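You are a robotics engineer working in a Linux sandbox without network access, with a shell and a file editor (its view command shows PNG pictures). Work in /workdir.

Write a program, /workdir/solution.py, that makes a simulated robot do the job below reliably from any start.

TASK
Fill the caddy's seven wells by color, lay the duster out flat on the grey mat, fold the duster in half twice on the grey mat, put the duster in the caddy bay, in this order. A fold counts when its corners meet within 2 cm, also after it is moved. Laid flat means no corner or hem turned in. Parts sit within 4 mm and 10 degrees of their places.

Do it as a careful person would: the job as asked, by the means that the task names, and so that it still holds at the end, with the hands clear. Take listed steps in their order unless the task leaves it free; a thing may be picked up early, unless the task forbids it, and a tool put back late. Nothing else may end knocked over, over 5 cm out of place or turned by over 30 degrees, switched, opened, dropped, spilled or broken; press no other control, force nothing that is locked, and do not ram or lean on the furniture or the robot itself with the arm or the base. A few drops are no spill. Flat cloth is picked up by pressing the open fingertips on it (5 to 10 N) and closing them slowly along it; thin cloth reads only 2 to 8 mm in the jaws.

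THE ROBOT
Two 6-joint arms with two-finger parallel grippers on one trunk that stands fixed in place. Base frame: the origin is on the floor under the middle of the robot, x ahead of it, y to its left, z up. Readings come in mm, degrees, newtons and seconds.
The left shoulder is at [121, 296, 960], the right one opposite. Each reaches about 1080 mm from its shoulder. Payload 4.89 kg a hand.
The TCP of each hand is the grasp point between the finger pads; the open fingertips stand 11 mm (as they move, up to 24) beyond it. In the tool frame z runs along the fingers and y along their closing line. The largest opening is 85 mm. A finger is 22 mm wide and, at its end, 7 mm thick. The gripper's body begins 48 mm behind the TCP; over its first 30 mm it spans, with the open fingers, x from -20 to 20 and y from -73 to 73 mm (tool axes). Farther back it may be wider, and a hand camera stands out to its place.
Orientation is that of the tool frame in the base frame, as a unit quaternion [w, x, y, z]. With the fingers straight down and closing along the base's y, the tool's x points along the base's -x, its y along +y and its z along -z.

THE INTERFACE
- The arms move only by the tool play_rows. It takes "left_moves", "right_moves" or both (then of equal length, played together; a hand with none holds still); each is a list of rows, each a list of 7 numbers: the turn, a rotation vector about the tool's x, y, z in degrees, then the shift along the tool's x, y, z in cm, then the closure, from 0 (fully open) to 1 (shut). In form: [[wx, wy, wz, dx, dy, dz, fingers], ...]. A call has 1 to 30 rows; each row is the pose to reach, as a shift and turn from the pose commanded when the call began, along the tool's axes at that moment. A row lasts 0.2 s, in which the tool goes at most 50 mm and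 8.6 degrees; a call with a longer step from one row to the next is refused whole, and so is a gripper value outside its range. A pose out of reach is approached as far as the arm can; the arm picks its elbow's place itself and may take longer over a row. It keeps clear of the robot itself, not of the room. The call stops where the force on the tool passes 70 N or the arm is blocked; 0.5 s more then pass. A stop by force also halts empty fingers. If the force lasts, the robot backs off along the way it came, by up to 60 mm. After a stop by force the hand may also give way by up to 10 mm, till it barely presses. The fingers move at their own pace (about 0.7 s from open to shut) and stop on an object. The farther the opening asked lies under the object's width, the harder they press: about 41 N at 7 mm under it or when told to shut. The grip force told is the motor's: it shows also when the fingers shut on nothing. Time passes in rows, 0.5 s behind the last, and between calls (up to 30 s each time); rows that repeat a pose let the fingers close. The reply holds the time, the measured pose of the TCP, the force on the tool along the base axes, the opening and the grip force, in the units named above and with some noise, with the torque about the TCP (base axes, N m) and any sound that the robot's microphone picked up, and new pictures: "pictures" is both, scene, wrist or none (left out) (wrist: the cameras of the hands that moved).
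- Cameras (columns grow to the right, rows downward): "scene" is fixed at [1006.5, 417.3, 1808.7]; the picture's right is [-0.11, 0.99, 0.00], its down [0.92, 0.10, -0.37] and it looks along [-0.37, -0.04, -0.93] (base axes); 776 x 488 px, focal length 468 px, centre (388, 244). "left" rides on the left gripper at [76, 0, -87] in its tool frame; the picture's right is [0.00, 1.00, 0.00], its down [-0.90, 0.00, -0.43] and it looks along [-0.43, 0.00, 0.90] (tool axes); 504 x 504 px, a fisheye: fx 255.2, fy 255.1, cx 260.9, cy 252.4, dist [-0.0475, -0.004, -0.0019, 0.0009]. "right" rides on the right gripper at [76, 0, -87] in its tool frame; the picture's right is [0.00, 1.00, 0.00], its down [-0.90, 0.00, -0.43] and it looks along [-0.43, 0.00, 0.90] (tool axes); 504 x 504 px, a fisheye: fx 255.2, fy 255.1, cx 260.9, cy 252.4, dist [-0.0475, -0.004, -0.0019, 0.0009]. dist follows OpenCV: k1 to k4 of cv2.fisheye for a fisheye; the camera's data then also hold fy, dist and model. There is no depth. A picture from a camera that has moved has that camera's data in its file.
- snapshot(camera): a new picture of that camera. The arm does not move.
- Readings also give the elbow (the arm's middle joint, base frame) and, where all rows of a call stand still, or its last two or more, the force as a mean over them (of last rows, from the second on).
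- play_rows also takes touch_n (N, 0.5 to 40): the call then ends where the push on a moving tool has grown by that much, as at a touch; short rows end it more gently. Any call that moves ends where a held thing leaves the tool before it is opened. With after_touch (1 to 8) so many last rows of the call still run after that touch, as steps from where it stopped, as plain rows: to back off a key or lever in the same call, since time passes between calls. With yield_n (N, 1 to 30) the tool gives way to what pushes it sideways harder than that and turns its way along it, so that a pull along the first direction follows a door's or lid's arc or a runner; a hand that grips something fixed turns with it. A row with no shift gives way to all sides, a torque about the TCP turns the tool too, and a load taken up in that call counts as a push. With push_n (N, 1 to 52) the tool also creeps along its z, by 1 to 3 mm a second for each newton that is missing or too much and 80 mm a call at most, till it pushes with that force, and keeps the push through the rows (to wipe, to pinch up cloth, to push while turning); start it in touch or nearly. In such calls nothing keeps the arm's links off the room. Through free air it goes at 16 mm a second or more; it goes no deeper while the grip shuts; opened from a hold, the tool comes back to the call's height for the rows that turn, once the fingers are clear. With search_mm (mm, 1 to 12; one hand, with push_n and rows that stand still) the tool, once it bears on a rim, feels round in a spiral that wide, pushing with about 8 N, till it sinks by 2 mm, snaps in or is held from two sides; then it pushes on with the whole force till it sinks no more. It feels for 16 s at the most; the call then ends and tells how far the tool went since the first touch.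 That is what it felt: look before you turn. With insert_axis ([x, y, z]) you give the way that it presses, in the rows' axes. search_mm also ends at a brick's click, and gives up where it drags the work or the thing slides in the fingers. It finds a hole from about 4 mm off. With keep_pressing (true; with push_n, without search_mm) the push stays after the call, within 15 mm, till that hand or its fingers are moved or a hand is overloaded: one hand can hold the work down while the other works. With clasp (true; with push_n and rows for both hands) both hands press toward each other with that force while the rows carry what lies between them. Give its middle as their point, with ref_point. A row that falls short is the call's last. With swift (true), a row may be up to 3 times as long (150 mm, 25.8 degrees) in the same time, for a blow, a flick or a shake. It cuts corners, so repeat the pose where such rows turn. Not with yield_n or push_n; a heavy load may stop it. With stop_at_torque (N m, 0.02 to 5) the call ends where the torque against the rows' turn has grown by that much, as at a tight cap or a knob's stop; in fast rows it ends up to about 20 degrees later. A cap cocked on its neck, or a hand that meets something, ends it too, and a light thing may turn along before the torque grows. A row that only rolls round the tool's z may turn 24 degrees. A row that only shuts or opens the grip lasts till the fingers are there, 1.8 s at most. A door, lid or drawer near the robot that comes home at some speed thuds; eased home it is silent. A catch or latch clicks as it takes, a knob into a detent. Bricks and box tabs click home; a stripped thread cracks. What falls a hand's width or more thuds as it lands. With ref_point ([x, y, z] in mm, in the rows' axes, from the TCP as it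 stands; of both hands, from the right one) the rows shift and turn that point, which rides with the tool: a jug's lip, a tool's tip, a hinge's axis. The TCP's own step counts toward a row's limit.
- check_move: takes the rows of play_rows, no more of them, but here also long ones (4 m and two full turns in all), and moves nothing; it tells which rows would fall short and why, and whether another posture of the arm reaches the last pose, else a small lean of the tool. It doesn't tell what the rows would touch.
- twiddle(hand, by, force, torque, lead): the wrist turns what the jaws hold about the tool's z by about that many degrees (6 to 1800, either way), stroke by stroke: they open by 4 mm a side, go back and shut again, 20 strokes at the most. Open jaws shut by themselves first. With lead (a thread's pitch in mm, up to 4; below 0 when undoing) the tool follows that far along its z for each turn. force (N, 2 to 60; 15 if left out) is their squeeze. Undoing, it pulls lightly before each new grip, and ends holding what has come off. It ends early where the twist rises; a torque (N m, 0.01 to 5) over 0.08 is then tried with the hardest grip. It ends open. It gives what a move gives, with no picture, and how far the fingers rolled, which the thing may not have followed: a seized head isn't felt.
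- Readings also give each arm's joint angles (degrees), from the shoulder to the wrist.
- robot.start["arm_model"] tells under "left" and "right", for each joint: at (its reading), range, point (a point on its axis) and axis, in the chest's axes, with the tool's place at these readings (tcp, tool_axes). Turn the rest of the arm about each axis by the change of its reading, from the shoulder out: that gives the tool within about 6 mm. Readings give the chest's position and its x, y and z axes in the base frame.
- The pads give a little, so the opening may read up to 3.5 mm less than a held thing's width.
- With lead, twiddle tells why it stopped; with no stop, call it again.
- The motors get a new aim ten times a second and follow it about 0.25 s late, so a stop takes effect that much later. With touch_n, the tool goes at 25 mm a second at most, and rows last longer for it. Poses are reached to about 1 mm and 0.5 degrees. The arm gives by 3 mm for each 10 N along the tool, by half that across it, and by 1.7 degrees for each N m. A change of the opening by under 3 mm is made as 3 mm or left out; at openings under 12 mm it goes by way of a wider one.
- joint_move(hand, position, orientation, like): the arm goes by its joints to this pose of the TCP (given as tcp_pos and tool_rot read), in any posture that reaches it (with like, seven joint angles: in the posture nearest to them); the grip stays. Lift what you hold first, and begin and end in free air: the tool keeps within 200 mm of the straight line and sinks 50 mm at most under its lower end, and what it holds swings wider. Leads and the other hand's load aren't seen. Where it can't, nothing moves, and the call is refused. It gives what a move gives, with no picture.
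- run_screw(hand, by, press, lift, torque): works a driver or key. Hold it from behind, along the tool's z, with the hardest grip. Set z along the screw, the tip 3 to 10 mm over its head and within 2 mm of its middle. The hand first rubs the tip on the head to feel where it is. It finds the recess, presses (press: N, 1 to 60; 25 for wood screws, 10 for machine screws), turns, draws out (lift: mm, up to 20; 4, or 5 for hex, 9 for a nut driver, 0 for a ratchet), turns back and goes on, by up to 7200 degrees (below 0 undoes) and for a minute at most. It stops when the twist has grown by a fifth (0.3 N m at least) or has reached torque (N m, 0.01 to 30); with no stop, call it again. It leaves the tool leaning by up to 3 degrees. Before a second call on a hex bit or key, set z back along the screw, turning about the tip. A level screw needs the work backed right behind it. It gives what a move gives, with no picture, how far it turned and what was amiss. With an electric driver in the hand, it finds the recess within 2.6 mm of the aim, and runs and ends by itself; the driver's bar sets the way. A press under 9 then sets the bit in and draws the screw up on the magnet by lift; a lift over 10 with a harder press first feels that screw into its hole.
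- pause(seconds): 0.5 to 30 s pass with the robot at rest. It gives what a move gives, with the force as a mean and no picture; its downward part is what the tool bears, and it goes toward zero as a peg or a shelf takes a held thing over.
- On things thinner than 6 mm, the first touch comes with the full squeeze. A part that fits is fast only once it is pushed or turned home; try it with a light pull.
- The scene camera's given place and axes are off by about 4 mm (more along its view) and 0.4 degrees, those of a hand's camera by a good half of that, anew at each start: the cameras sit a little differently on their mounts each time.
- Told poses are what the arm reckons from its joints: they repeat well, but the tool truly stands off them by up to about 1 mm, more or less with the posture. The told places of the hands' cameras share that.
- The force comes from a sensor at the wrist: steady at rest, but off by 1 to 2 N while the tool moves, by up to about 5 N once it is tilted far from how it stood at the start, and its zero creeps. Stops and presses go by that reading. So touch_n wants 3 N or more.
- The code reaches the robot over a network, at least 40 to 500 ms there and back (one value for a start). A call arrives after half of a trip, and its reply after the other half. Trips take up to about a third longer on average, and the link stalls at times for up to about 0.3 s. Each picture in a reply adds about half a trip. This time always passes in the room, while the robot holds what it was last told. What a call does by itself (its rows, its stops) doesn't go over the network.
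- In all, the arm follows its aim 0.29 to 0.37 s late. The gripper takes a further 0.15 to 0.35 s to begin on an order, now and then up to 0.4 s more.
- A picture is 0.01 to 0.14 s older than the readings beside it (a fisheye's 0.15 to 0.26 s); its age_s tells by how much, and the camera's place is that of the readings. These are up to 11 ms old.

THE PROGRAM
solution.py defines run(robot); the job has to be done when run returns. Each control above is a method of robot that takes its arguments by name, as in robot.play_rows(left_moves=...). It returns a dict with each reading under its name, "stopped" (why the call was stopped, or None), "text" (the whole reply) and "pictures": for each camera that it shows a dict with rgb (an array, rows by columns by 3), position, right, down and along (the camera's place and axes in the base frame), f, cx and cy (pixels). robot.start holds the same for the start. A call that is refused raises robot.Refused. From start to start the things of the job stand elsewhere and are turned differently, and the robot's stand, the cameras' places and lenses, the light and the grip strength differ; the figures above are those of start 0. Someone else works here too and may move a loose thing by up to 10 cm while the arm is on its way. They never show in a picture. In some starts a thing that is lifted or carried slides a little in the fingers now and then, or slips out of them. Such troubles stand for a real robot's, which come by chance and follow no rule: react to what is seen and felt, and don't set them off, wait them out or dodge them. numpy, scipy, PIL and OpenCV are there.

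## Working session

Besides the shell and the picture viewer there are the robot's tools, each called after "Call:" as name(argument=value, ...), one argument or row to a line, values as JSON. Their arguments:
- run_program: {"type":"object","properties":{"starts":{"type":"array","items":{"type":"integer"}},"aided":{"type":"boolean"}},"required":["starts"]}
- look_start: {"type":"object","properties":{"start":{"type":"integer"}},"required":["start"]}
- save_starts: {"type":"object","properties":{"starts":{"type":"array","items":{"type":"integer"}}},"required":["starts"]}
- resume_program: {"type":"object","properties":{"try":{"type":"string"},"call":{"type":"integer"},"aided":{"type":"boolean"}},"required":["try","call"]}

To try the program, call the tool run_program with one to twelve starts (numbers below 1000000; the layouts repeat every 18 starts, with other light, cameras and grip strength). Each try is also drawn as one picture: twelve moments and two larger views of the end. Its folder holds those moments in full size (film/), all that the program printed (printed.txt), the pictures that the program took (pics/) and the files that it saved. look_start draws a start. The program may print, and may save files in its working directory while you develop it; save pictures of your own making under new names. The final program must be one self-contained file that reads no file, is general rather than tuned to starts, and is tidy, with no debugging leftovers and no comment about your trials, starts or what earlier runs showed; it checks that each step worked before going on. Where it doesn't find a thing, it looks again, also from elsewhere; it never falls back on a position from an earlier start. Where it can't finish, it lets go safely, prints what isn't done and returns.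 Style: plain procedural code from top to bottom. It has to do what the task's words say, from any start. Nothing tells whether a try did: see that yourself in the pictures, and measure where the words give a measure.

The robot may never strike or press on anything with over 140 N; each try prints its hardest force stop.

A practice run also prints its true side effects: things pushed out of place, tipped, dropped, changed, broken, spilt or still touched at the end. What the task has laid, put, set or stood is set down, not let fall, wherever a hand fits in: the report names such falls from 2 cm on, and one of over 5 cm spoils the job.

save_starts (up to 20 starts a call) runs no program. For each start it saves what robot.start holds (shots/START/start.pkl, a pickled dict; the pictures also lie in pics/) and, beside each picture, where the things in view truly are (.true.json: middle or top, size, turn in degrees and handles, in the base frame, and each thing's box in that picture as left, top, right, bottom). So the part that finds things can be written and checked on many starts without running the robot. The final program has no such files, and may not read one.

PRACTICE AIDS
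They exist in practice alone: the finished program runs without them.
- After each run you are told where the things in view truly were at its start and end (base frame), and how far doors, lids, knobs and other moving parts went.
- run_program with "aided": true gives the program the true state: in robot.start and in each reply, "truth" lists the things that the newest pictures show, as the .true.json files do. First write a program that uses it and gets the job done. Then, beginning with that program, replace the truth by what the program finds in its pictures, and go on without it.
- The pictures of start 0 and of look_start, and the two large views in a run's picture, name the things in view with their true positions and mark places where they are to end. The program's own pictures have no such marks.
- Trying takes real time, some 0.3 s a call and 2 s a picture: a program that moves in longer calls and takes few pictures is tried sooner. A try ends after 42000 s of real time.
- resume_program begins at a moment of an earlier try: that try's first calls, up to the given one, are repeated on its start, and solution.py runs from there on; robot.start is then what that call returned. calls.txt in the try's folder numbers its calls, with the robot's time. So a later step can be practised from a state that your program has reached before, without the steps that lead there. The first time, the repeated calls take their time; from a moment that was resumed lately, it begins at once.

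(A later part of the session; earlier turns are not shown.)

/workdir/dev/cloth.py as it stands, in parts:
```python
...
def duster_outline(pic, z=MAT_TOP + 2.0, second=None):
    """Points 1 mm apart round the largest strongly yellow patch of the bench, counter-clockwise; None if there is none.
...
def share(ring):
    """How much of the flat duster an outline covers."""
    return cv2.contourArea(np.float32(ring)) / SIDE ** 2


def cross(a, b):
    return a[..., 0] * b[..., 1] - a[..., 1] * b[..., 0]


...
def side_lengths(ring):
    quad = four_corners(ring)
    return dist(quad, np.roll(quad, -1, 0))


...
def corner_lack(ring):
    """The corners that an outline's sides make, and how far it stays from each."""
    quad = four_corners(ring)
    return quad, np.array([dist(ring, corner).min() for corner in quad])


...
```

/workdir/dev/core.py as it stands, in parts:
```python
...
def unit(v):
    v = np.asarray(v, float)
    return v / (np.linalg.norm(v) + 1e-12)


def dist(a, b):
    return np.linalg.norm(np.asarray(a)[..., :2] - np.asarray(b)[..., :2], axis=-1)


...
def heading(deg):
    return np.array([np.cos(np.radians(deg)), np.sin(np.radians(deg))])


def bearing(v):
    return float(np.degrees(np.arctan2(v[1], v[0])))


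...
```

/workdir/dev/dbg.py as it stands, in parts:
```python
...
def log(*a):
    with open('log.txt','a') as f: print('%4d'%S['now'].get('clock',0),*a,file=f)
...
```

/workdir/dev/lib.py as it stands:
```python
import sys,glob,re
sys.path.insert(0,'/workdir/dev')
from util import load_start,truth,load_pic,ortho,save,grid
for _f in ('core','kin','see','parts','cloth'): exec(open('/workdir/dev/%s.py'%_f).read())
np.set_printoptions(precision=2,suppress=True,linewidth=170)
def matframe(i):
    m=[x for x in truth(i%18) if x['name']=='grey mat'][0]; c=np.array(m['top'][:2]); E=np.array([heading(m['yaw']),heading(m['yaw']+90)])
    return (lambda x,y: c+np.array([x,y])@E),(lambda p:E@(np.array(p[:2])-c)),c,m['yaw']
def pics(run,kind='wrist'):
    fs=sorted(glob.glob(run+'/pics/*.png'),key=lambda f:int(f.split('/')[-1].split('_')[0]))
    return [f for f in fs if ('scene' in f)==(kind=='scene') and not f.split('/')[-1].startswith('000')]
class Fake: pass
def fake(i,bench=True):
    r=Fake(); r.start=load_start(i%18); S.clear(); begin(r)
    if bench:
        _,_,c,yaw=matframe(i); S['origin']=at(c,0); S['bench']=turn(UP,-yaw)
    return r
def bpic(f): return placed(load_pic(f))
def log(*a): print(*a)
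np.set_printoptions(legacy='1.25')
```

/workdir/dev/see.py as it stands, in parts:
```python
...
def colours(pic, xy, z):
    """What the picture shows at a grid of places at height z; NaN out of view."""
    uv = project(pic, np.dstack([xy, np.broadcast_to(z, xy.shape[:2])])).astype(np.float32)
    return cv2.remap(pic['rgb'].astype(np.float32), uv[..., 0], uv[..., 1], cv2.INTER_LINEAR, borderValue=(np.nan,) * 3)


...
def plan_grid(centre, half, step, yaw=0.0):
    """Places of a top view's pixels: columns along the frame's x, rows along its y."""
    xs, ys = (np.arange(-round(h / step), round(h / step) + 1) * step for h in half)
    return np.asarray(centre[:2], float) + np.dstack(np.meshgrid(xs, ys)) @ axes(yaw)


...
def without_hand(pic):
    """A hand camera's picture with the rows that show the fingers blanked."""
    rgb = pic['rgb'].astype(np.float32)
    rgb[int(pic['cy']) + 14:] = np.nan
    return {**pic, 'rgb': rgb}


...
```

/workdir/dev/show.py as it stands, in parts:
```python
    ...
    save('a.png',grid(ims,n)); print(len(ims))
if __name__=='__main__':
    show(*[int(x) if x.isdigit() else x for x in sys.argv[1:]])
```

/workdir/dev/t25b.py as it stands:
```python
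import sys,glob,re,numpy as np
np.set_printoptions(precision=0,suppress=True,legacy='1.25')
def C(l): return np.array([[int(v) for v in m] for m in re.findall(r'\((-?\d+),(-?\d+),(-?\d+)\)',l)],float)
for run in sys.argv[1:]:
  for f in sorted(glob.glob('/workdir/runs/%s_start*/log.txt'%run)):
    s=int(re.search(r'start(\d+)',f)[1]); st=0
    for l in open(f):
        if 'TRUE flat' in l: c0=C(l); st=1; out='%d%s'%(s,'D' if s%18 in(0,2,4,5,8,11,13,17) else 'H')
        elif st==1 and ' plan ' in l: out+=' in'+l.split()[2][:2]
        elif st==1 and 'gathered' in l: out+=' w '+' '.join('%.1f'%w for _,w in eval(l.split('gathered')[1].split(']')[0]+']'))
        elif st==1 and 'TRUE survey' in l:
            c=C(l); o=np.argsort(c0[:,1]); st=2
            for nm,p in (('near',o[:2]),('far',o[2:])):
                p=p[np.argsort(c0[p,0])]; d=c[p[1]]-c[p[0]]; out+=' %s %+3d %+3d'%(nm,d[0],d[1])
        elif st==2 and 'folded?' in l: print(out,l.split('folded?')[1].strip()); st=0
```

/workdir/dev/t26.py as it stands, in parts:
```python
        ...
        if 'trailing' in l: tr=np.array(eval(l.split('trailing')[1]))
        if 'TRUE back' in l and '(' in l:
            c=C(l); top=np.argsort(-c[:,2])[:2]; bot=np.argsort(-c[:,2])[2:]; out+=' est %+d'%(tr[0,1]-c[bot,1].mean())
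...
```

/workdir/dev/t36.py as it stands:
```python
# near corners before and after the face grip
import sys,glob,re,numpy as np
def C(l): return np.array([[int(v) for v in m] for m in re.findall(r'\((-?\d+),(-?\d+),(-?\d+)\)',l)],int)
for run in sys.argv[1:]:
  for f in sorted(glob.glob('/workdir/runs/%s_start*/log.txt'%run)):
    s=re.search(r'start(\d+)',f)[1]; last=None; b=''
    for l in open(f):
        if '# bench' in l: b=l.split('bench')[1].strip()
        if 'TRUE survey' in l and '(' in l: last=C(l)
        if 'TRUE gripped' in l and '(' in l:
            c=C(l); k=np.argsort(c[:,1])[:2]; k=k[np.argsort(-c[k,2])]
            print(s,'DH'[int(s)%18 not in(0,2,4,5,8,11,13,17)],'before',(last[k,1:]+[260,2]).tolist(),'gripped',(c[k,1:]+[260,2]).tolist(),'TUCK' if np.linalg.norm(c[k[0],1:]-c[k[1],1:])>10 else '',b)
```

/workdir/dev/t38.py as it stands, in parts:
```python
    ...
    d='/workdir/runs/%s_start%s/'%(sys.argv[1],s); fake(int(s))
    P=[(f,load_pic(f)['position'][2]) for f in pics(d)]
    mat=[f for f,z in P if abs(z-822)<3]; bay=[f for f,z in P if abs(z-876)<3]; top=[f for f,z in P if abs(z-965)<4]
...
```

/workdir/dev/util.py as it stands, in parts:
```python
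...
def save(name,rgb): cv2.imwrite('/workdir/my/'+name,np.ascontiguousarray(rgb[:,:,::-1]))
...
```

View /workdir/my/a.png

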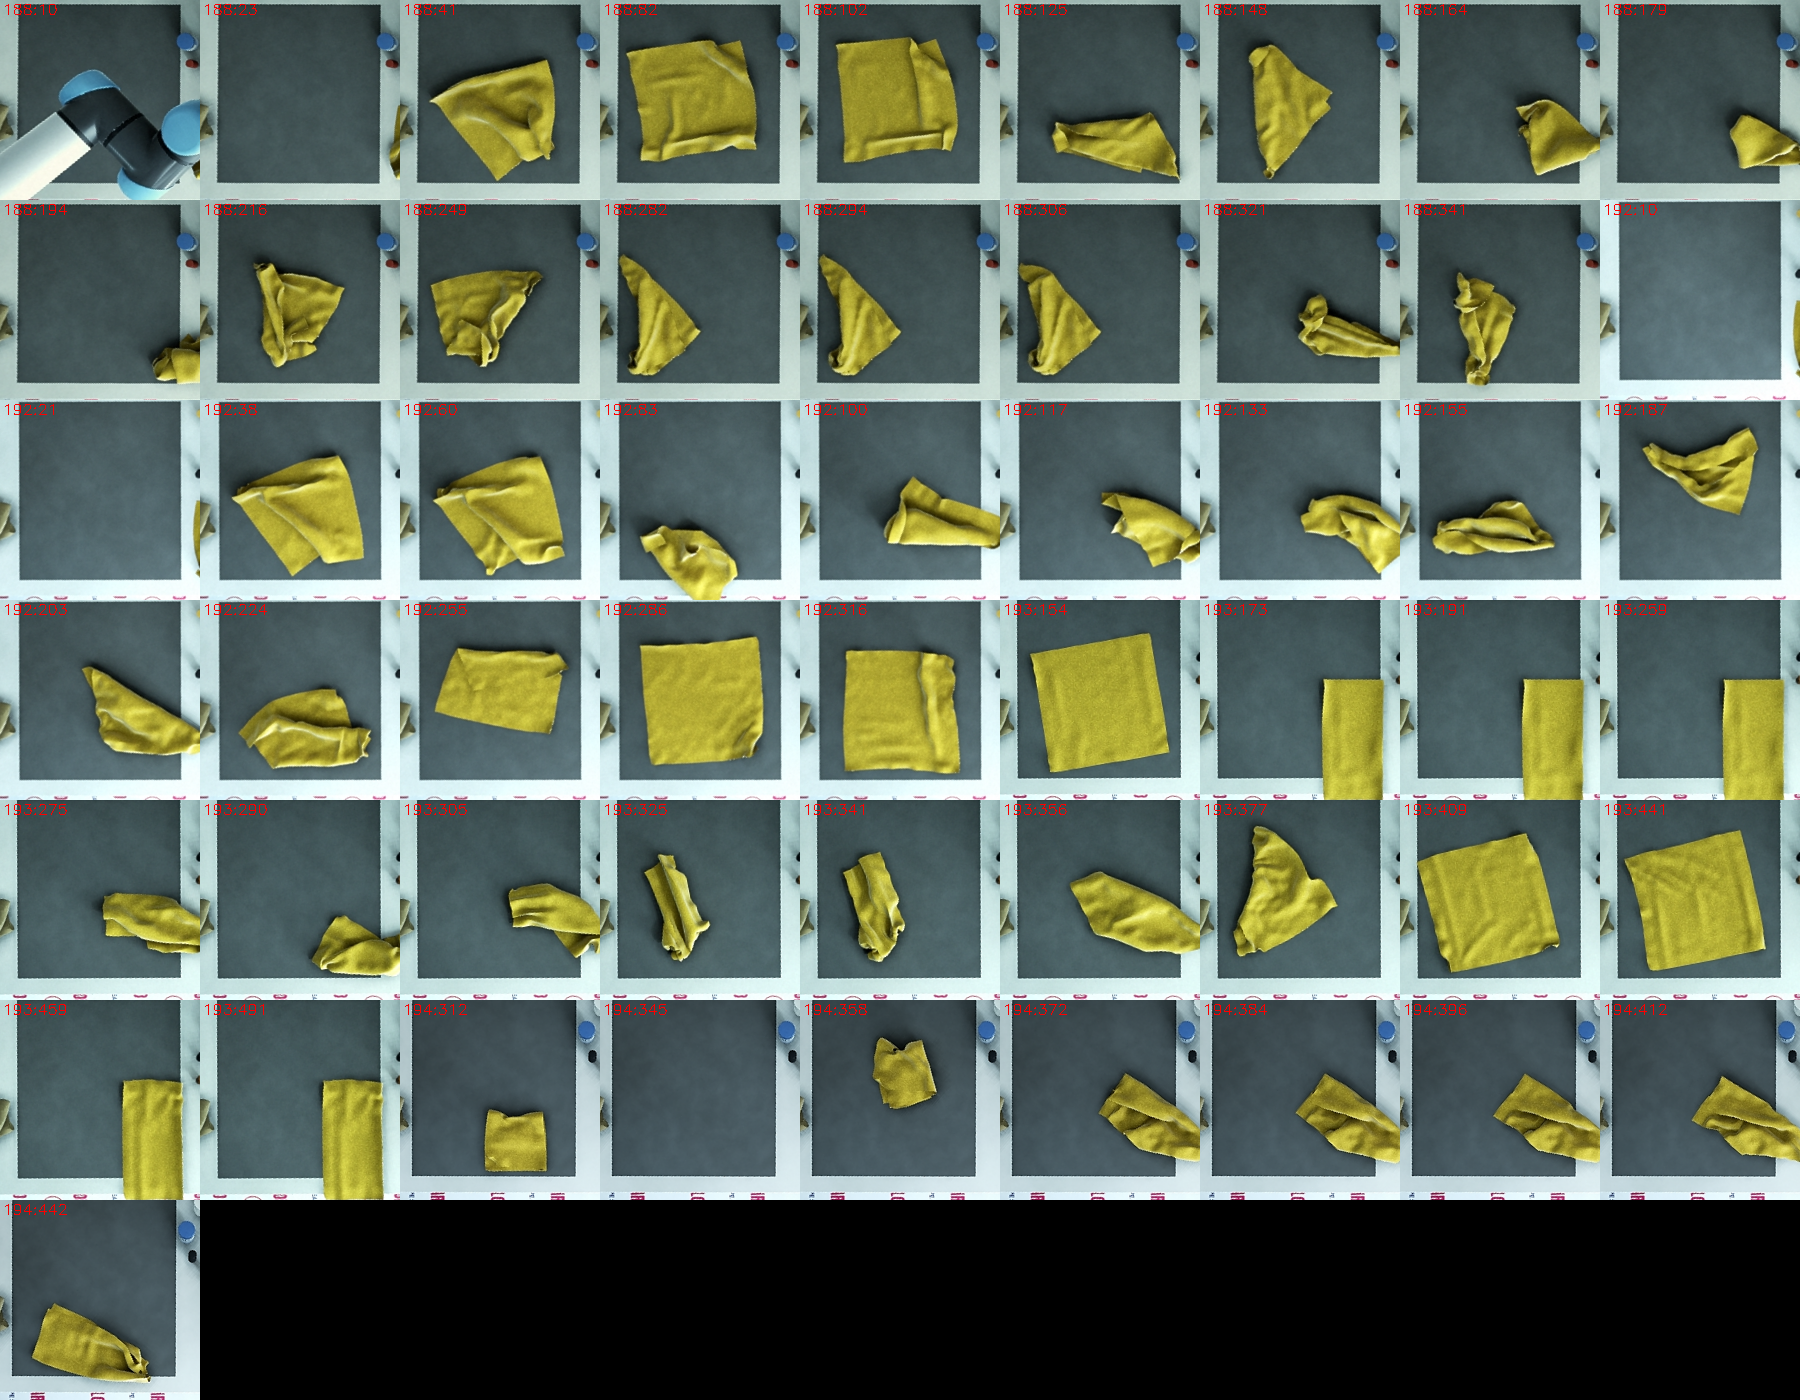

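```bash
cd /workdir/dev; cat > t40.py <<'E'
import sys,glob,re,collections,numpy as np
T=collections.defaultdict(list)
for run in sys.argv[1:]:
  for f in sorted(glob.glob('/workdir/runs/%s_start*/log.txt'%run)):
    s=int(re.search(r'start(\d+)',f)[1]); st='DH'[s%18 not in(0,2,4,5,8,11,13,17)]; kind=None; o=0; cs=[]
    for l in open(f):
        w=l.split()
        if len(w)<2: continue
        if 'TRUE survey' in l and 'open' in l:
            if kind: T[kind,st,'none'].append(0); print('no pinch',s,w[0],kind)
            o=float(re.search(r'open ([\d.]+)',l)[1]); kind=None; cs=[]
        if w[1]=='drag': kind='drag0' if '70.0)' in l else 'rope'
        if w[1]=='lay': kind='layflat' if o>.88 else 'layopen'
        if w[1]=='fold': kind='fold'
        if w[1]=='corner': cs.append(' '.join(w[2:]))
        if '# stretch' in l: kind='stretch'
        if w[1]=='gathered' and kind:
            g=eval(re.search(r'\[.*\]',l)[0])
            for i,(F,wd) in enumerate(g):
                T[kind,st,i].append(wd)
                if wd<=.8: print(s,st,w[0],kind,i,F,o,cs[i:i+1])
            kind=None
for k in sorted(T,key=str): v=np.array(T[k]); print(k,len(v),'miss',(v<=.8).sum(),'thick',(v>3).sum())
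E
python3 t40.py 145 152 153
```

```text
172 H 85 layopen 1 7.3 0.52 ['right [ 18.96 -206.95] [0.03 0.37]']
185 D 47 drag0 0 6.9 0.36 ['left [209.45 -50.47] [ 0.76 -3.6 ]']
188 D 199 layopen 0 6.2 0.87 ['left [101.22 129.98] [-4.07 -1.71]']
188 D 717 rope 0 1.4 0.31 ['left [ 3.87 -94.46] [-1.1 1.76]']
188 D 745 rope 0 4.5 0.31 ['left [-190.27 92.32] [1.92 0.17]']
191 D 160 layflat 0 7.2 0.95 ['left [102.83 132.65] [-0.91 1.07]']
191 D 677 stretch 0 0.6 0.43 ['left [ 11.96 -214.32] [-4.04 -4.35]']
191 D 1057 layflat 0 6.9 0.93 ['left [ 97.17 118.98] [-0.84 0.79]']
192 H 86 layopen 0 6.4 0.7 ['left [ -19.02 -207.83] [1.05 0.25]']
193 D 815 layopen 0 7.5 0.24 ['left [-90.86 82.24] [-0.62 5.83]']
194 H 820 rope 0 6.9 0.37 ['right [ 14.24 -65.12] [ 1.16 -0.62]']
194 H 846 rope 0 7.3 0.38 ['right [ 7.02 -64.01] [ 0.98 -1.51]']
194 H 877 stretch 0 7.5 0.38 ['left [ 1.2 -73.11] [ 0.21 -0.08]']
197 D 471 layflat 0 7.2 0.99 ['left [107.42 129.78] [12.06 -0.31]']
('drag0', 'D', 0) 17 miss 1 thick 5
('drag0', 'H', 0) 20 miss 0 thick 12
('fold', 'D', 0) 16 miss 0 thick 1
('fold', 'D', 1) 16 miss 0 thick 4
('fold', 'H', 0) 19 miss 0 thick 10
('fold', 'H', 1) 19 miss 0 thick 9
('layflat', 'D', 0) 24 miss 3 thick 4
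('layflat', 'D', 1) 24 miss 0 thick 9
('layflat', 'H', 0) 38 miss 0 thick 15
('layflat', 'H', 1) 38 miss 0 thick 14
('layopen', 'D', 0) 30 miss 2 thick 10
('layopen', 'D', 1) 30 miss 0 thick 12
('layopen', 'H', 0) 34 miss 1 thick 16
('layopen', 'H', 1) 34 miss 1 thick 15
('rope', 'D', 0) 15 miss 2 thick 7
('rope', 'H', 0) 10 miss 2 thick 6
('stretch', 'D', 0) 6 miss 1 thick 2
('stretch', 'D', 1) 6 miss 0 thick 3
('stretch', 'H', 0) 4 miss 1 thick 1
('stretch', 'H', 1) 4 miss 0 thick 4
```

```bash
cd /workdir/dev; cat > t41.py <<'E'
# per lay: lack of each physical corner before/after, held or trailing, pinch width
from lib import *
import pickle
rows=[]
for run in sys.argv[1:]:
  for d in sorted(glob.glob('/workdir/runs/%s_start*/'%run)):
    s=int(re.search(r'start(\d+)',d)[1]); fake(s); st='DH'[s%18 not in(0,2,4,5,8,11,13,17)]
    L=open(d+'log.txt').readlines(); fs=pics(d,'scene'); fs=fs[len(fs)-sum('survey' in l and ('TRUE' in l or 'unseen' in l) for l in L):]; n=0; ahead=None; prev=None
    for l in L:
        w=l.split()
        if len(w)<2: continue
        if w[1]=='lay': ahead=unit([float(v) for v in re.findall(r'\[([^\]]*)\]',l)[-1].split()]); ir=0; g=None
        if w[1]=='gathered': g=eval(re.search(r'\[.*\]',l)[0])
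        if w[1]=='ironed': ir=1
        if 'survey unseen' in l: n+=1
        if 'TRUE survey' in l:
            o=float(re.search(r'open ([\d.]+)',l)[1]); lack=None
            if o>.88:
                C=np.array([[int(v) for v in m] for m in re.findall(r'\((-?\d+),(-?\d+),(-?\d+)\)',l)],float)
                r=duster_outline(bpic(fs[n])); q,lk=corner_lack(r); lack=lk[[np.argmin(dist(q,c)) for c in C]]
                if ahead is not None and ir and share(r)>.88:
                    c=C[:,:2]-C[:,:2].mean(0); side=c@(heading(-80) if st=='D' else heading(0))
                    for k in range(4): rows.append((s,st=='D',c[k]@ahead>0,side[k]>0,g[int(side[k]>0)][1],-1 if prev is None else prev[k],lack[k],C[k,2]))
            prev=lack; n+=1; ahead=None
R=np.array(rows,float); pickle.dump(R,open('lays.pkl','wb'))
def show(t,m): print(t,m.sum(),'bad>10: %d'%(R[m,6]>10).sum(),'bad>15: %d'%(R[m,6]>15).sum(),'med %.1f'%np.median(R[m,6]))
held=R[:,2]>0
for nm,pm in (('prev open',R[:,5]<0),('prev good',(R[:,5]>=0)&(R[:,5]<=10)),('prev bad',R[:,5]>10)):
    show(nm+' held thin',pm&held&(R[:,4]<3)); show(nm+' held thick',pm&held&(R[:,4]>=3)); show(nm+' trailing',pm&~held)
for D in (0,1):
    for h in (0,1):
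        for sd in (0,1): show('D%d held%d side%d'%(D,h,sd),(R[:,1]==D)&(R[:,2]==h)&(R[:,3]==sd))
b=R[:,6]>10; print('z of bad held',np.sort(R[b&held,7]),'trailing',np.sort(R[b&~held,7]))
E
python3 t41.py 145 152 153
```

```text
prev open held thin 53 bad>10: 8 bad>15: 3 med 4.6
prev open held thick 29 bad>10: 8 bad>15: 4 med 5.6
prev open trailing 82 bad>10: 13 bad>15: 6 med 5.5
prev good held thin 53 bad>10: 2 bad>15: 1 med 3.4
prev good held thick 31 bad>10: 5 bad>15: 3 med 4.3
prev good trailing 62 bad>10: 6 bad>15: 2 med 5.1
prev bad held thin 14 bad>10: 5 bad>15: 3 med 6.3
prev bad held thick 6 bad>10: 0 bad>15: 0 med 7.2
prev bad trailing 42 bad>10: 29 bad>15: 14 med 13.6
D0 held0 side0 57 bad>10: 12 bad>15: 5 med 5.5
D0 held0 side1 57 bad>10: 21 bad>15: 13 med 7.2
D0 held1 side0 57 bad>10: 10 bad>15: 7 med 3.2
D0 held1 side1 57 bad>10: 10 bad>15: 4 med 4.5
D1 held0 side0 36 bad>10: 6 bad>15: 3 med 6.0
D1 held0 side1 36 bad>10: 9 bad>15: 1 med 5.8
D1 held1 side0 36 bad>10: 2 bad>15: 0 med 3.9
D1 held1 side1 36 bad>10: 6 bad>15: 3 med 6.3
z of bad held [ 1.  1.  1.  1.  1.  1.  1.  1.  1.  1.  1.  5.  7.  7.  7.  8.  9.  9. 10. 11. 13. 14. 16. 16. 16. 17. 17. 17.] trailing [ 1.  1.  1.  1.  1.  1.  1.  1.  1.  1.  1.  1.  1.  1.  1.  1.  1.  1.  1.  1.  1.  2.  5.  5.  8.  8.  9.  9.  9. 10. 10. 10. 10. 10. 12. 12. 13. 14. 15. 15. 17. 18.
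 19. 19. 21. 22. 23. 27.]
```

```bash
cd /workdir/dev; python3 t36.py 153; python3 t25b.py 145 152 153; grep -h -E 'TRUE (packet|scooped|hanging|down|stowed)|scooped' ../runs/153_start189/log.txt ../runs/153_start194/log.txt | cut -c1-140
```

```text
186 H before [[-14, -9], [-13, -8]] gripped [[-18, 14], [-16, 13]]  [1.5 0.4] 0.12
187 H before [[-12, -12], [-12, -12]] gripped [[-20, 16], [-17, 14]]  [-0.2 -0.1] 0.1
189 H before [[-19, -5], [-16, -2]] gripped [[-18, 14], [-16, 14]]  [ 2.1 -0.9] 0.28
190 H before [[-17, -8], [-18, -9]] gripped [[-21, 15], [-20, 14]]  [ 2.6 -0.9] 0.38
194 H before [[-20, 2], [7, 12]] gripped [[-17, 14], [8, 5]] TUCK [ 1.4 -0.3] 0.23
194 H before [[-19, -9], [-4, -15]] gripped [[-20, 16], [-7, 7]] TUCK [ 1.4 -0.3] 0.23
195 H before [[-20, -19], [-20, -8]] gripped [[-25, 17], [-22, 15]]  [1.5 1.4] -0.49
196 H before [[-16, -11], [-17, -2]] gripped [[-20, 14], [-18, 14]]  [ 1.4 -0.4] 0.18
162D in25 w 5.1 4.5 near +18 +18 far  +3  +8 0.491 [-2.9  0.6 -5.5  0.5] [1.4 3.  6.2 6.7] 4.9
163H in25 w 3.2 4.8 near  -1  +0 far  +1  +0 0.48 [-3.  -0.1 -8.1 -7.5] [0.9 0.2 4.3 7.7] 5.5
164D in25 w 2.9 1.9 near  +1  -2 far  -1  -2 0.499 [-3.1  3.  -1.  -0.2] [ 0.1  0.4  3.9 11.3] 7.3
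165H in25 w 4.8 2.4 near  +8  -6 far -13  +1 0.47 [ -7.2  -2.8 -11.1  -6.1] [1.1 0.1 7.1 4.4] 4.9
166D in25 w 2.1 3.5 near  -1  -2 far  +1  -1 0.459 [-12.    0.9 -12.6  -6.4] [7.4 2.2 1.7 8.7] 15.1
167D in25 w 2.1 2.1 near  +3  +2 far  +1  +6 0.493 [-3.   0.5 -4.7  0.7] [0.5 0.3 4.7 4.3] 3.4
168H in25 w 2.1 2.1 near  +2  +0 far  +6  -1 0.499 [ 1.   1.7 -3.1 -2.8] [2.5 2.5 3.6 6. ] 4.1
169H in25 w 2.1 3.8 near  +1  -3 far  +3  -1 0.492 [-2.7 -0.  -2.3 -1.4] [0.2 2.7 2.1 6.6] 4.8
170D in25 w 2.9 2.9 near  -6  +2 far  +4  +5 0.495 [-4.4  1.9 -3.2  2.9] [ 1.   0.5 10.8  4.5] 6.7
171H in25 w 1.9 4.1 near  +9  +9 far  -2 +10 0.469 [ -3.8  -3.1 -12.9  -8.5] [5.3 4.2 0.3 5.9] 5.6
172H in25 w 3.6 2.1 near  +3 -11 far  +6  -2 0.478 [-7.5  0.6 -8.6  2.1] [ 2.   4.2 11.2  6. ] 10.9
173D in25 w 2.0 2.0 near  +5  +6 far -18  +6 0.472 [-10.1  -0.6  -6.4  -3.3] [2.7 0.5 3.3 4.8] 5.5
174H in25 w 2.0 4.0 near  +2  +7 far +30  +8 0.488 [-4.7  2.9 -3.6 -2.2] [0.6 7.4 5.1 5.4] 7.9
175D in25 w 2.3 2.8 near  -2  -5 far  +0  -6 0.454 [-22.2   6.8  -9.2  -7. ] [2.3 6.  7.  6.5] 10.8
176H in25 w 3.6 4.0 near  +8  +6 far  +7  +4 0.489 [-3.4  1.3 -8.4  0.5] [3.3 0.7 5.2 3. ] 6.2
177H in25 w 4.0 2.1 near  +6 +13 far  +3  +9 0.466 [ -4.4  -4.  -15.8  -6.7] [6.5 1.8 6.1 6.2] 4.4
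178H in25 w 6.5 2.0 near  -3  +1 far  +3  -1 0.486 [-2.   0.9 -6.5 -4.6] [ 0.8  0.7  4.7 12.6] 7.5
179D in25 w 1.9 3.6 near  +9  -9 far  +2  -8 0.473 [-9.7 -0.8 -7.9 -3.3] [2.1 2.2 1.4 7.8] 4.2
180D in25 w 2.1 2.1 near  +9  -3 far  +4  -6 0.478 [-4.9 -0.7 -8.5 -5.7] [0.1 1.  3.3 3.5] 5.3
181H in25 w 1.9 1.9 near +12  -4 far  +1  +0 0.478 [-7.2  0.4 -6.5 -2.2] [10.4  2.3  2.8  6.2] 7.5
182D in25 w 2.3 2.0 near  +2  +1 far  +3  -4 0.481 [-8.   1.7 -5.9 -3.7] [1.9 0.7 5.1 4.8] 4.0
184D in25 w 1.9 4.5 near  +5  +0 far  +0  -1 0.488 [-5.7  3.  -3.4 -2.8] [ 0.2  0.4 10.1  6.3] 6.4
185D in25 w 1.6 1.9 near  +3  +0 far  +2  +1 0.476 [ -6.6  -0.6 -10.2  -5.7] [1.  0.4 3.2 4.4] 4.3
186H in25 w 2.0 6.0 near  +9  +1 far +25  +1 0.475 [-4.8  0.6 -9.5 -5.4] [1.2 3.5 5.2 7.3] 9.4
187H in25 w 1.7 2.0 near  +1  +0 far +12  +3 0.476 [ -4.2  -0.1 -10.1  -8.6] [ 1.   0.5  2.3 10.4] 6.7
189H in25 w 3.6 2.4 near  +3  -3 far  +5  -5 0.49 [-1.3 -0.  -6.  -2. ] [1.6 0.3 8.  6.8] 5.7
190H in25 w 2.0 5.3 near  +6  -1 far  -2  +4 0.485 [-4.   1.6 -9.2 -3.3] [0.9 0.7 5.8 3.3] 4.0
191D in25 w 2.5 2.5 near  +3  +9 far  -7 +10 0.484 [-9.8  2.  -2.8  2. ] [4.1 0.5 6.3 5.3] 6.0
191D in25 w 2.1 2.1 near  +1  +5 far  +6 +12 0.492 [-2.5 -1.1  1.   2.3] [ 3.5  4.9 11.4  3.5] 7.4
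193D in25 w 1.6 2.0 near  +6  +1 far  +3  -2 0.491 [-3.6  2.  -3.4 -3.1] [0.1 0.5 4.2 4.4] 3.3
193D in25 w 2.0 2.0 near  +2  -1 far +25  +3 0.477 [-4.6 -3.8 -5.5 -5.2] [0.5 1.2 6.6 6. ] 4.3
194H in25 w 2.7 2.3 near -21 -27 far  +9  +2 0.484 [-3.1  0.1 -7.1 -4.1] [1.  1.9 2.  7.6] 7.6
194H in25 w 3.9 2.3 near +10 +15 far  +1  +5 0.474 [ -4.2   0.  -10.   -9.9] [5.3 0.5 9.3 6.1] 6.2
195H in25 w 3.3 3.3 near +13  -2 far  +1  -5 0.48 [ -2.5   2.6 -13.   -4.5] [3.  0.5 6.5 5.4] 6.2
196H in25 w 5.2 5.2 near  +2  +1 far  +4  -2 0.497 [-0.8  1.9 -6.   2.8] [1.4 3.2 5.  6. ] 4.1
 561 TRUE packet (-39,-197,13) (-37,-192,5) (-42,-194,4) (-42,-194,14) top 17.0 open 0.26 pairs 5 all 10 w 16.0 0.0
 578   scooped 8.0>4.0
 578 TRUE scooped (-38,-209,14) (-37,-203,4) (-43,-195,6) (-48,-187,9) top 35.0 open 0.25 pairs 11 all 24 w 16.0 4.0
 581 TRUE hanging (-16,-138,9) (-18,-120,15) (-34,-128,23) (-14,-170,49) top 176.0 open 0.09 pairs 51 all 60 w 16.0 2.0
 590 TRUE down (431,-43,17) (435,-42,6) (444,-33,10) (469,-20,6) top 33.0 open 0.26 pairs 28 all 45 w 16.0 2.0
 604 TRUE stowed (431,-43,17) (435,-42,6) (444,-33,11) (469,-21,5) top 27.0 open 0.28 pairs 28 all 45 w 16.0 0.0
 638 TRUE stowed (420,-27,21) (417,-25,6) (426,-18,9) (454,-3,25) top 49.0 open 0.27 pairs 35 all 47 w 16.0 0.0
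 647 TRUE packet (-17,-199,1) (4,-174,16) (-18,-202,12) (-16,-197,2) top 20.0 open 0.25 pairs 35 all 35 w 16.0 0.0
 660   scooped 2.3>2.0
 660 TRUE scooped (-19,-202,1) (5,-170,15) (-15,-203,18) (-16,-205,2) top 20.0 open 0.24 pairs 38 all 42 w 16.0 2.0
 694 TRUE packet (-19,-203,1) (5,-171,15) (-15,-204,18) (-16,-205,2) top 18.0 open 0.25 pairs 38 all 42 w 16.0 0.0
 708   scooped 4.3>2.7
 708 TRUE scooped (-19,-203,1) (4,-170,15) (-14,-205,19) (-15,-207,1) top 25.0 open 0.21 pairs 39 all 43 w 16.0 2.7
 711 TRUE hanging (6,-151,11) (0,-172,83) (32,-169,1) (28,-152,2) top 180.0 open 0.09 pairs 75 all 88 w 16.0 2.0
 719 TRUE down (419,-70,5) (476,-66,18) (415,-96,42) (417,-98,30) top 42.0 open 0.22 pairs 58 all 71 w 16.0 2.0
 731 TRUE stowed (418,-69,5) (474,-66,18) (416,-95,42) (417,-98,29) top 42.0 open 0.22 pairs 57 all 68 w 16.0 0.0
1404 TRUE packet (-25,-190,12) (-20,-189,9) (-19,-190,10) (-11,-179,4) top 16.0 open 0.26 pairs 14 all 19 w 16.4 0.0
1419   scooped 6.6>3.1
1419 TRUE scooped (-20,-179,9) (-17,-187,13) (-16,-188,15) (-6,-173,3) top 34.0 open 0.23 pairs 16 all 21 w 16.4 3.1
1422 TRUE hanging (12,-147,39) (4,-118,17) (13,-137,16) (43,-141,46) top 190.0 open 0.08 pairs 32 all 53 w 16.4 2.0
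1431 TRUE down (453,-50,16) (435,-62,17) (432,-65,20) (444,-92,7) top 55.0 open 0.25 pairs 32 all 43 w 16.4 2.0
1442 TRUE stowed (453,-50,17) (435,-62,17) (432,-65,21) (444,-92,7) top 33.0 open 0.27 pairs 32 all 44 w 16.4 0.0
1470 TRUE stowed (428,-31,11) (419,-50,18) (424,-53,23) (427,-75,7) top 34.0 open 0.26 pairs 27 all 44 w 16.4 0.0
```

```bash
cd /workdir/dev; cat > t42.py <<'E'
from lib import *
import pickle
def notch(ring,near=None):
    """depth of sharp re-entrant steps"""
    best=np.zeros(len(ring))
    for st in (6,12,24):
        a,b=np.roll(ring,st,0),np.roll(ring,-st,0); best=np.maximum(best,cross(b-a,ring-a)/dist(a,b))
    return best
rows=[]
for run in sys.argv[1:]:
  for f in sorted(glob.glob('/workdir/runs/%s_start*/rings.pkl'%run)):
    s=int(re.search(r'start(\d+)',f)[1]); lastbay=-99
    for clock,tag,ring,C,*_ in pickle.load(open(f,'rb')):
        if tag>200 or C is None: continue
        bay=ring[:,0].mean()>300
        if bay and clock-lastbay<40: continue
        if bay: lastbay=clock
        quad,lack=corner_lack(ring); ex=np.sort(side_lengths(ring))-149
        dent=max(abs(cv2.pointPolygonTest(np.float32(quad),tuple(p),True)) for p in ring[::3])
        k=np.argmax(quad@heading(135 if bay else -135)); N=notch(ring); d=dist(ring,quad[k])
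        G=np.linalg.norm(C[:,None]-C,axis=2).max()
        rows.append((bay,round(G),s,int(clock),'ex',ex.round().astype(int).tolist(),'lack',round(lack[k],1),round(lack.max(),1),'dent',round(dent,1),'notch',N[d<70].max().round(1),'at',int(d[d<70][N[d<70].argmax()]),N.max().round(1)))
for r in sorted(rows): print(*r)
E
python3 t42.py 145 152 153 | grep -v -E '^False [0-9]+ (165|167|169|170|171|172|184) ' | sed 's/False/M/; s/True/B/'
```

```text
M 6 187 258 ex [-4, -1, 2, 3] lack 2.7 4.0 dent 2.2 notch 1.0 at 34 1.5
M 8 163 253 ex [-1, 1, 1, 1] lack 3.5 3.8 dent 2.5 notch 1.4 at 33 1.4
M 8 168 253 ex [1, 2, 3, 4] lack 2.9 2.9 dent 2.0 notch 0.8 at 49 1.5
M 10 189 541 ex [-1, 0, 3, 3] lack 3.7 3.7 dent 2.2 notch 1.5 at 42 1.5
M 10 196 267 ex [1, 4, 5, 5] lack 3.9 4.1 dent 2.6 notch 1.0 at 36 1.5
M 12 166 266 ex [-5, 1, 1, 2] lack 3.5 5.0 dent 3.2 notch 0.9 at 30 1.5
M 12 182 263 ex [1, 1, 2, 3] lack 2.9 4.9 dent 3.4 notch 1.1 at 55 1.4
M 12 185 294 ex [0, 1, 2, 3] lack 3.0 4.1 dent 3.1 notch 1.0 at 57 1.0
M 12 196 314 ex [-2, -1, 2, 5] lack 7.1 7.1 dent 5.3 notch 1.3 at 36 2.0
M 13 164 263 ex [0, 3, 4, 5] lack 4.7 4.7 dent 2.7 notch 0.7 at 65 1.2
M 13 178 471 ex [2, 2, 3, 4] lack 7.4 7.4 dent 4.5 notch 0.7 at 47 1.5
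M 13 190 554 ex [0, 1, 2, 7] lack 4.4 4.4 dent 3.1 notch 0.5 at 37 1.5
M 15 162 567 ex [-1, 1, 2, 2] lack 4.8 4.8 dent 2.6 notch 0.6 at 26 1.5
M 16 195 530 ex [-2, 3, 4, 5] lack 5.2 5.2 dent 3.7 notch 1.0 at 38 1.3
M 19 180 287 ex [-3, 2, 3, 3] lack 3.2 3.2 dent 2.2 notch 1.2 at 65 1.2
M 20 194 1385 ex [-3, 0, 1, 1] lack 2.9 3.7 dent 1.9 notch 1.0 at 61 1.0
M 21 175 426 ex [-5, 0, 2, 3] lack 3.3 3.9 dent 2.8 notch 1.0 at 40 1.5
M 21 179 424 ex [-2, -1, 0, 6] lack 8.3 8.3 dent 5.5 notch 0.8 at 9 1.4
M 24 181 584 ex [-4, -3, 2, 7] lack 10.5 10.5 dent 6.8 notch 0.9 at 11 1.4
M 26 186 270 ex [1, 2, 4, 5] lack 2.6 7.1 dent 4.6 notch 1.1 at 22 1.5
M 28 176 594 ex [-5, 1, 5, 9] lack 11.0 11.0 dent 9.7 notch 3.5 at 17 3.5
M 30 177 346 ex [-4, -3, -2, 0] lack 2.0 3.2 dent 2.9 notch 2.9 at 28 2.9
M 33 176 629 ex [-3, -2, 3, 3] lack 9.8 9.8 dent 6.8 notch 1.9 at 18 1.9
M 34 176 665 ex [-13, -5, -3, 7] lack 8.2 8.2 dent 6.9 notch 2.3 at 21 3.7
M 36 194 628 ex [-4, 2, 2, 2] lack 2.5 4.6 dent 2.4 notch 1.2 at 29 1.2
M 39 174 274 ex [0, 5, 9, 13] lack 2.3 17.4 dent 13.8 notch 3.4 at 28 5.2
M 42 194 675 ex [-13, -10, -9, 2] lack 6.9 6.9 dent 12.3 notch 0.5 at 65 7.5
M 164 173 342 ex [-4, 3, 13, 25] lack 6.1 17.1 dent 17.3 notch 12.9 at 55 12.9
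M 168 173 383 ex [-19, -4, 6, 46] lack 11.1 23.5 dent 19.8 notch 13.1 at 68 13.1
B 7 166 313 ex [4, 5, 5, 5] lack 7.4 7.4 dent 4.7 notch 1.8 at 18 2.4
B 7 180 339 ex [5, 6, 7, 9] lack 6.4 6.4 dent 4.2 notch 2.0 at 39 2.4
B 7 182 312 ex [5, 7, 8, 8] lack 10.4 10.4 dent 6.6 notch 2.3 at 41 2.5
B 8 190 619 ex [2, 4, 8, 13] lack 6.9 6.9 dent 4.2 notch 2.3 at 38 3.0
B 8 195 591 ex [3, 8, 10, 10] lack 3.4 5.2 dent 3.8 notch 1.9 at 38 2.6
B 8 196 369 ex [7, 11, 13, 13] lack 6.2 6.2 dent 4.4 notch 1.5 at 56 2.4
B 9 163 294 ex [4, 6, 10, 12] lack 3.7 5.3 dent 3.4 notch 1.7 at 58 2.4
B 9 185 342 ex [1, 3, 6, 11] lack 5.0 6.2 dent 4.0 notch 2.3 at 41 2.5
B 10 168 294 ex [6, 9, 10, 10] lack 4.9 4.9 dent 4.8 notch 1.5 at 48 2.7
B 11 178 521 ex [8, 8, 10, 12] lack 8.9 8.9 dent 5.9 notch 1.5 at 54 2.5
B 15 181 629 ex [2, 4, 4, 8] lack 4.8 7.0 dent 6.1 notch 2.8 at 43 3.4
B 16 162 623 ex [5, 7, 8, 23] lack 14.6 14.6 dent 9.6 notch 2.4 at 48 3.9
B 16 187 312 ex [-3, -2, 6, 7] lack 7.5 7.5 dent 6.3 notch 1.5 at 53 2.5
B 19 164 310 ex [3, 5, 9, 12] lack 6.5 6.5 dent 6.6 notch 2.4 at 33 3.9
B 19 175 475 ex [-1, 1, 5, 7] lack 5.3 5.3 dent 7.5 notch 1.5 at 58 2.5
B 23 186 329 ex [6, 6, 8, 13] lack 5.2 5.2 dent 4.1 notch 3.4 at 48 3.4
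B 27 179 473 ex [1, 3, 9, 11] lack 10.3 10.3 dent 6.6 notch 1.0 at 58 3.9
B 28 177 389 ex [-1, 1, 5, 16] lack 0.9 11.4 dent 9.9 notch 2.4 at 42 3.5
B 40 174 318 ex [4, 7, 8, 18] lack 15.8 15.8 dent 11.6 notch 4.0 at 18 4.0
B 44 194 1442 ex [-5, 6, 8, 11] lack 8.1 8.1 dent 9.7 notch 3.8 at 22 5.1
B 46 189 604 ex [-2, 7, 17, 22] lack 14.9 14.9 dent 11.3 notch 5.3 at 37 5.4
```

```bash
cd /workdir/dev; cat > t43.py <<'E'
# 'back' pictures of the left hand, ortho round the trailing corner
from lib import *
from PIL import Image
def C(l): return np.array([[int(v) for v in m] for m in re.findall(r'\((-?\d+),(-?\d+),(-?\d+)\)',l)],float)
def backs(runs):
  for run in runs:
    for d in sorted(glob.glob('/workdir/runs/%s_start*/'%run)):
        s=int(re.search(r'start(\d+)',d)[1]); fake(s)
        T=[C(l) for l in open(d+'log.txt') if 'TRUE back' in l]
        P=[p for p in (bpic(f) for f in pics(d) if 'left' in f) if 880<p['position'][2]<925 and -200<p['position'][1]<-110 and p['along'][0]>.4 and p['along'][1]>.1]
        for c,p in zip(T,P): yield s,c[np.argsort(c[:,2])[:2]],p
if __name__=='__main__':
    ims=[]
    for s,c,p in backs(sys.argv[1:]):
        o=c[:,:2].min(0)+32; g=plan_grid(o,(50,50),.5)[::-1]
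        im=np.ascontiguousarray(np.nan_to_num(colours(p,g,725.)).astype(np.uint8))
        for q in c: u=(q[:2]-o)*2; cv2.circle(im,(int(100+u[0]),int(100-u[1])),2,(255,0,0),-1)
        cv2.putText(im,'%d %d'%(s,np.linalg.norm(c[0]-c[1])),(100,14),0,.5,(255,0,0),1); ims.append(im)
    ims+=[ims[0]*0]*(-len(ims)%8)
    Image.fromarray(np.vstack([np.hstack(ims[i:i+8]) for i in range(0,len(ims),8)])).save('/workdir/my/a.png')
E
python3 t43.py 145 152 153
```

```text
(no output)
```

View /workdir/my/a.png

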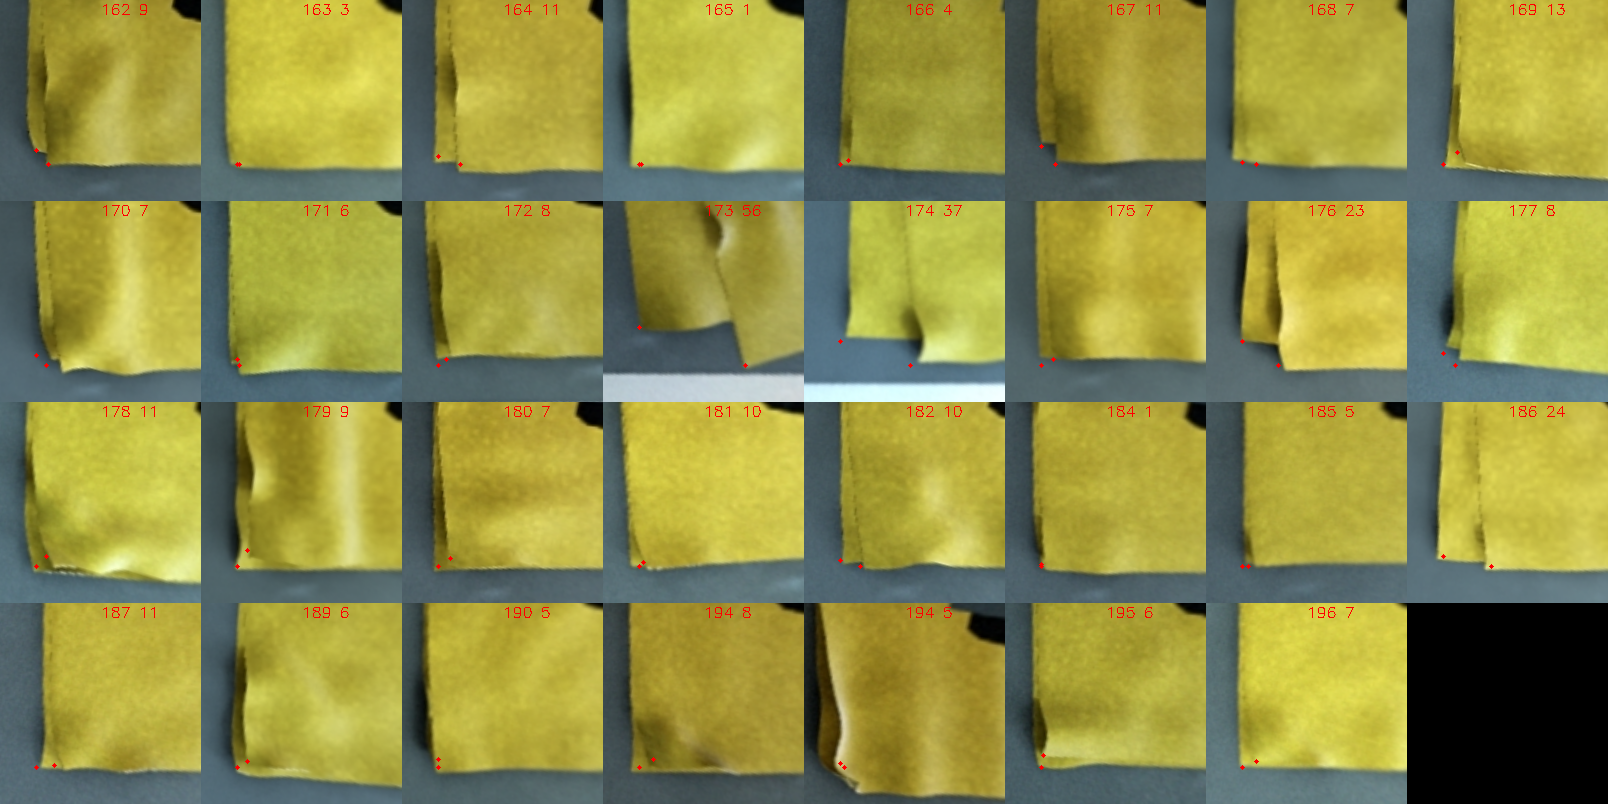

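```bash
cd /workdir/dev; cat > t44.py <<'E'
from t43 import *
import lib
def lines(pic,corner,along,inward,z,sig=2.0):
    s,d=np.meshgrid(np.arange(8.,48.),np.arange(-6.,55.,.5),indexing='ij')
    out=[]
    for slant in np.arange(-.3,.31,.04):
        grey=np.log(colours(pic,corner+s[...,None]*along+(d+slant*(s-8))[...,None]*inward,z)[...,:2].mean(2)+25)
        r=np.nan_to_num(ndimage.gaussian_filter(grey,(2.,sig),order=(0,2)))*1000
        out.append(np.percentile(r,35,axis=0))
    return d[0],np.array(out)
if __name__=='__main__':
  for s,c,p in backs(['145','152','153']):
    r=duster_outline(without_hand(p)); k=np.argmin(np.where(dist(r,c[:,:2].min(0))<25,r@[1,.6],999)); corner=r[k]
    al=unit(r[k-50]-r[k-10]); inw=heading(bearing(al)-90)
    d,o=lines(p,corner,al,inw,725.); b=o.max(0); m=d>13
    print(s,np.abs(c[0]-c[1])[:2].astype(int),'peak>13: %.1f at %.0f'%(b[m].max(),d[m][b[m].argmax()]),'med %.1f'%np.median(b[m]),'| >5: %.1f at %.0f'%(b[d>5].max(),d[d>5][b[d>5].argmax()]))
E
python3 t44.py
```

```text
162 [6 7] peak>13: 1.8 at 54 med 0.0 | >5: 13.4 at 6
163 [1 0] peak>13: 0.1 at 38 med -0.2 | >5: 0.3 at 10
164 [11  4] peak>13: 0.8 at 48 med -0.0 | >5: 15.1 at 9
165 [1 0] peak>13: 0.3 at 30 med -0.1 | >5: 0.3 at 30
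166 [4 2] peak>13: 0.5 at 48 med 0.0 | >5: 0.5 at 48
167 [7 9] peak>13: 2.1 at 19 med 0.0 | >5: 6.6 at 8
168 [7 1] peak>13: 0.1 at 14 med -0.2 | >5: 0.6 at 6
169 [7 6] peak>13: 0.8 at 18 med -0.0 | >5: 7.1 at 6
170 [5 5] peak>13: 1.5 at 54 med 0.1 | >5: 5.9 at 6
171 [1 3] peak>13: 0.7 at 22 med -0.0 | >5: 0.8 at 11
172 [4 3] peak>13: 0.6 at 54 med -0.1 | >5: 1.2 at 6
173 [53 19] peak>13: 6.3 at 43 med 0.0 | >5: 6.3 at 43
174 [35 12] peak>13: 6.2 at 31 med -0.2 | >5: 6.2 at 31
175 [6 3] peak>13: 1.5 at 54 med -0.1 | >5: 6.2 at 6
176 [18 12] peak>13: 34.6 at 18 med -0.1 | >5: 34.6 at 18
177 [6 6] peak>13: 0.9 at 15 med -0.1 | >5: 0.9 at 15
178 [5 5] peak>13: 0.6 at 18 med -0.1 | >5: 1.4 at 7
179 [5 8] peak>13: 2.2 at 54 med 0.0 | >5: 8.1 at 6
180 [6 4] peak>13: 0.5 at 18 med -0.0 | >5: 22.9 at 6
181 [2 2] peak>13: 0.5 at 20 med -0.1 | >5: 0.5 at 20
182 [10  3] peak>13: 1.3 at 54 med -0.0 | >5: 6.7 at 7
184 [0 1] peak>13: 0.7 at 20 med 0.1 | >5: 0.7 at 20
185 [3 0] peak>13: 0.7 at 52 med -0.2 | >5: 0.7 at 52
186 [24  5] peak>13: 8.1 at 20 med -0.2 | >5: 8.1 at 20
187 [9 1] peak>13: 0.4 at 16 med -0.0 | >5: 4.3 at 6
189 [5 3] peak>13: 0.6 at 19 med -0.0 | >5: 0.6 at 19
190 [0 4] peak>13: 0.6 at 36 med -0.2 | >5: 0.6 at 36
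194 [7 4] peak>13: 1.3 at 14 med -0.1 | >5: 5.1 at 7
194 [2 2] peak>13: 1.1 at 16 med 0.3 | >5: 42.8 at 10
195 [1 6] peak>13: 0.9 at 22 med -0.0 | >5: 4.5 at 6
196 [7 3] peak>13: 0.8 at 54 med -0.2 | >5: 0.8 at 54
```

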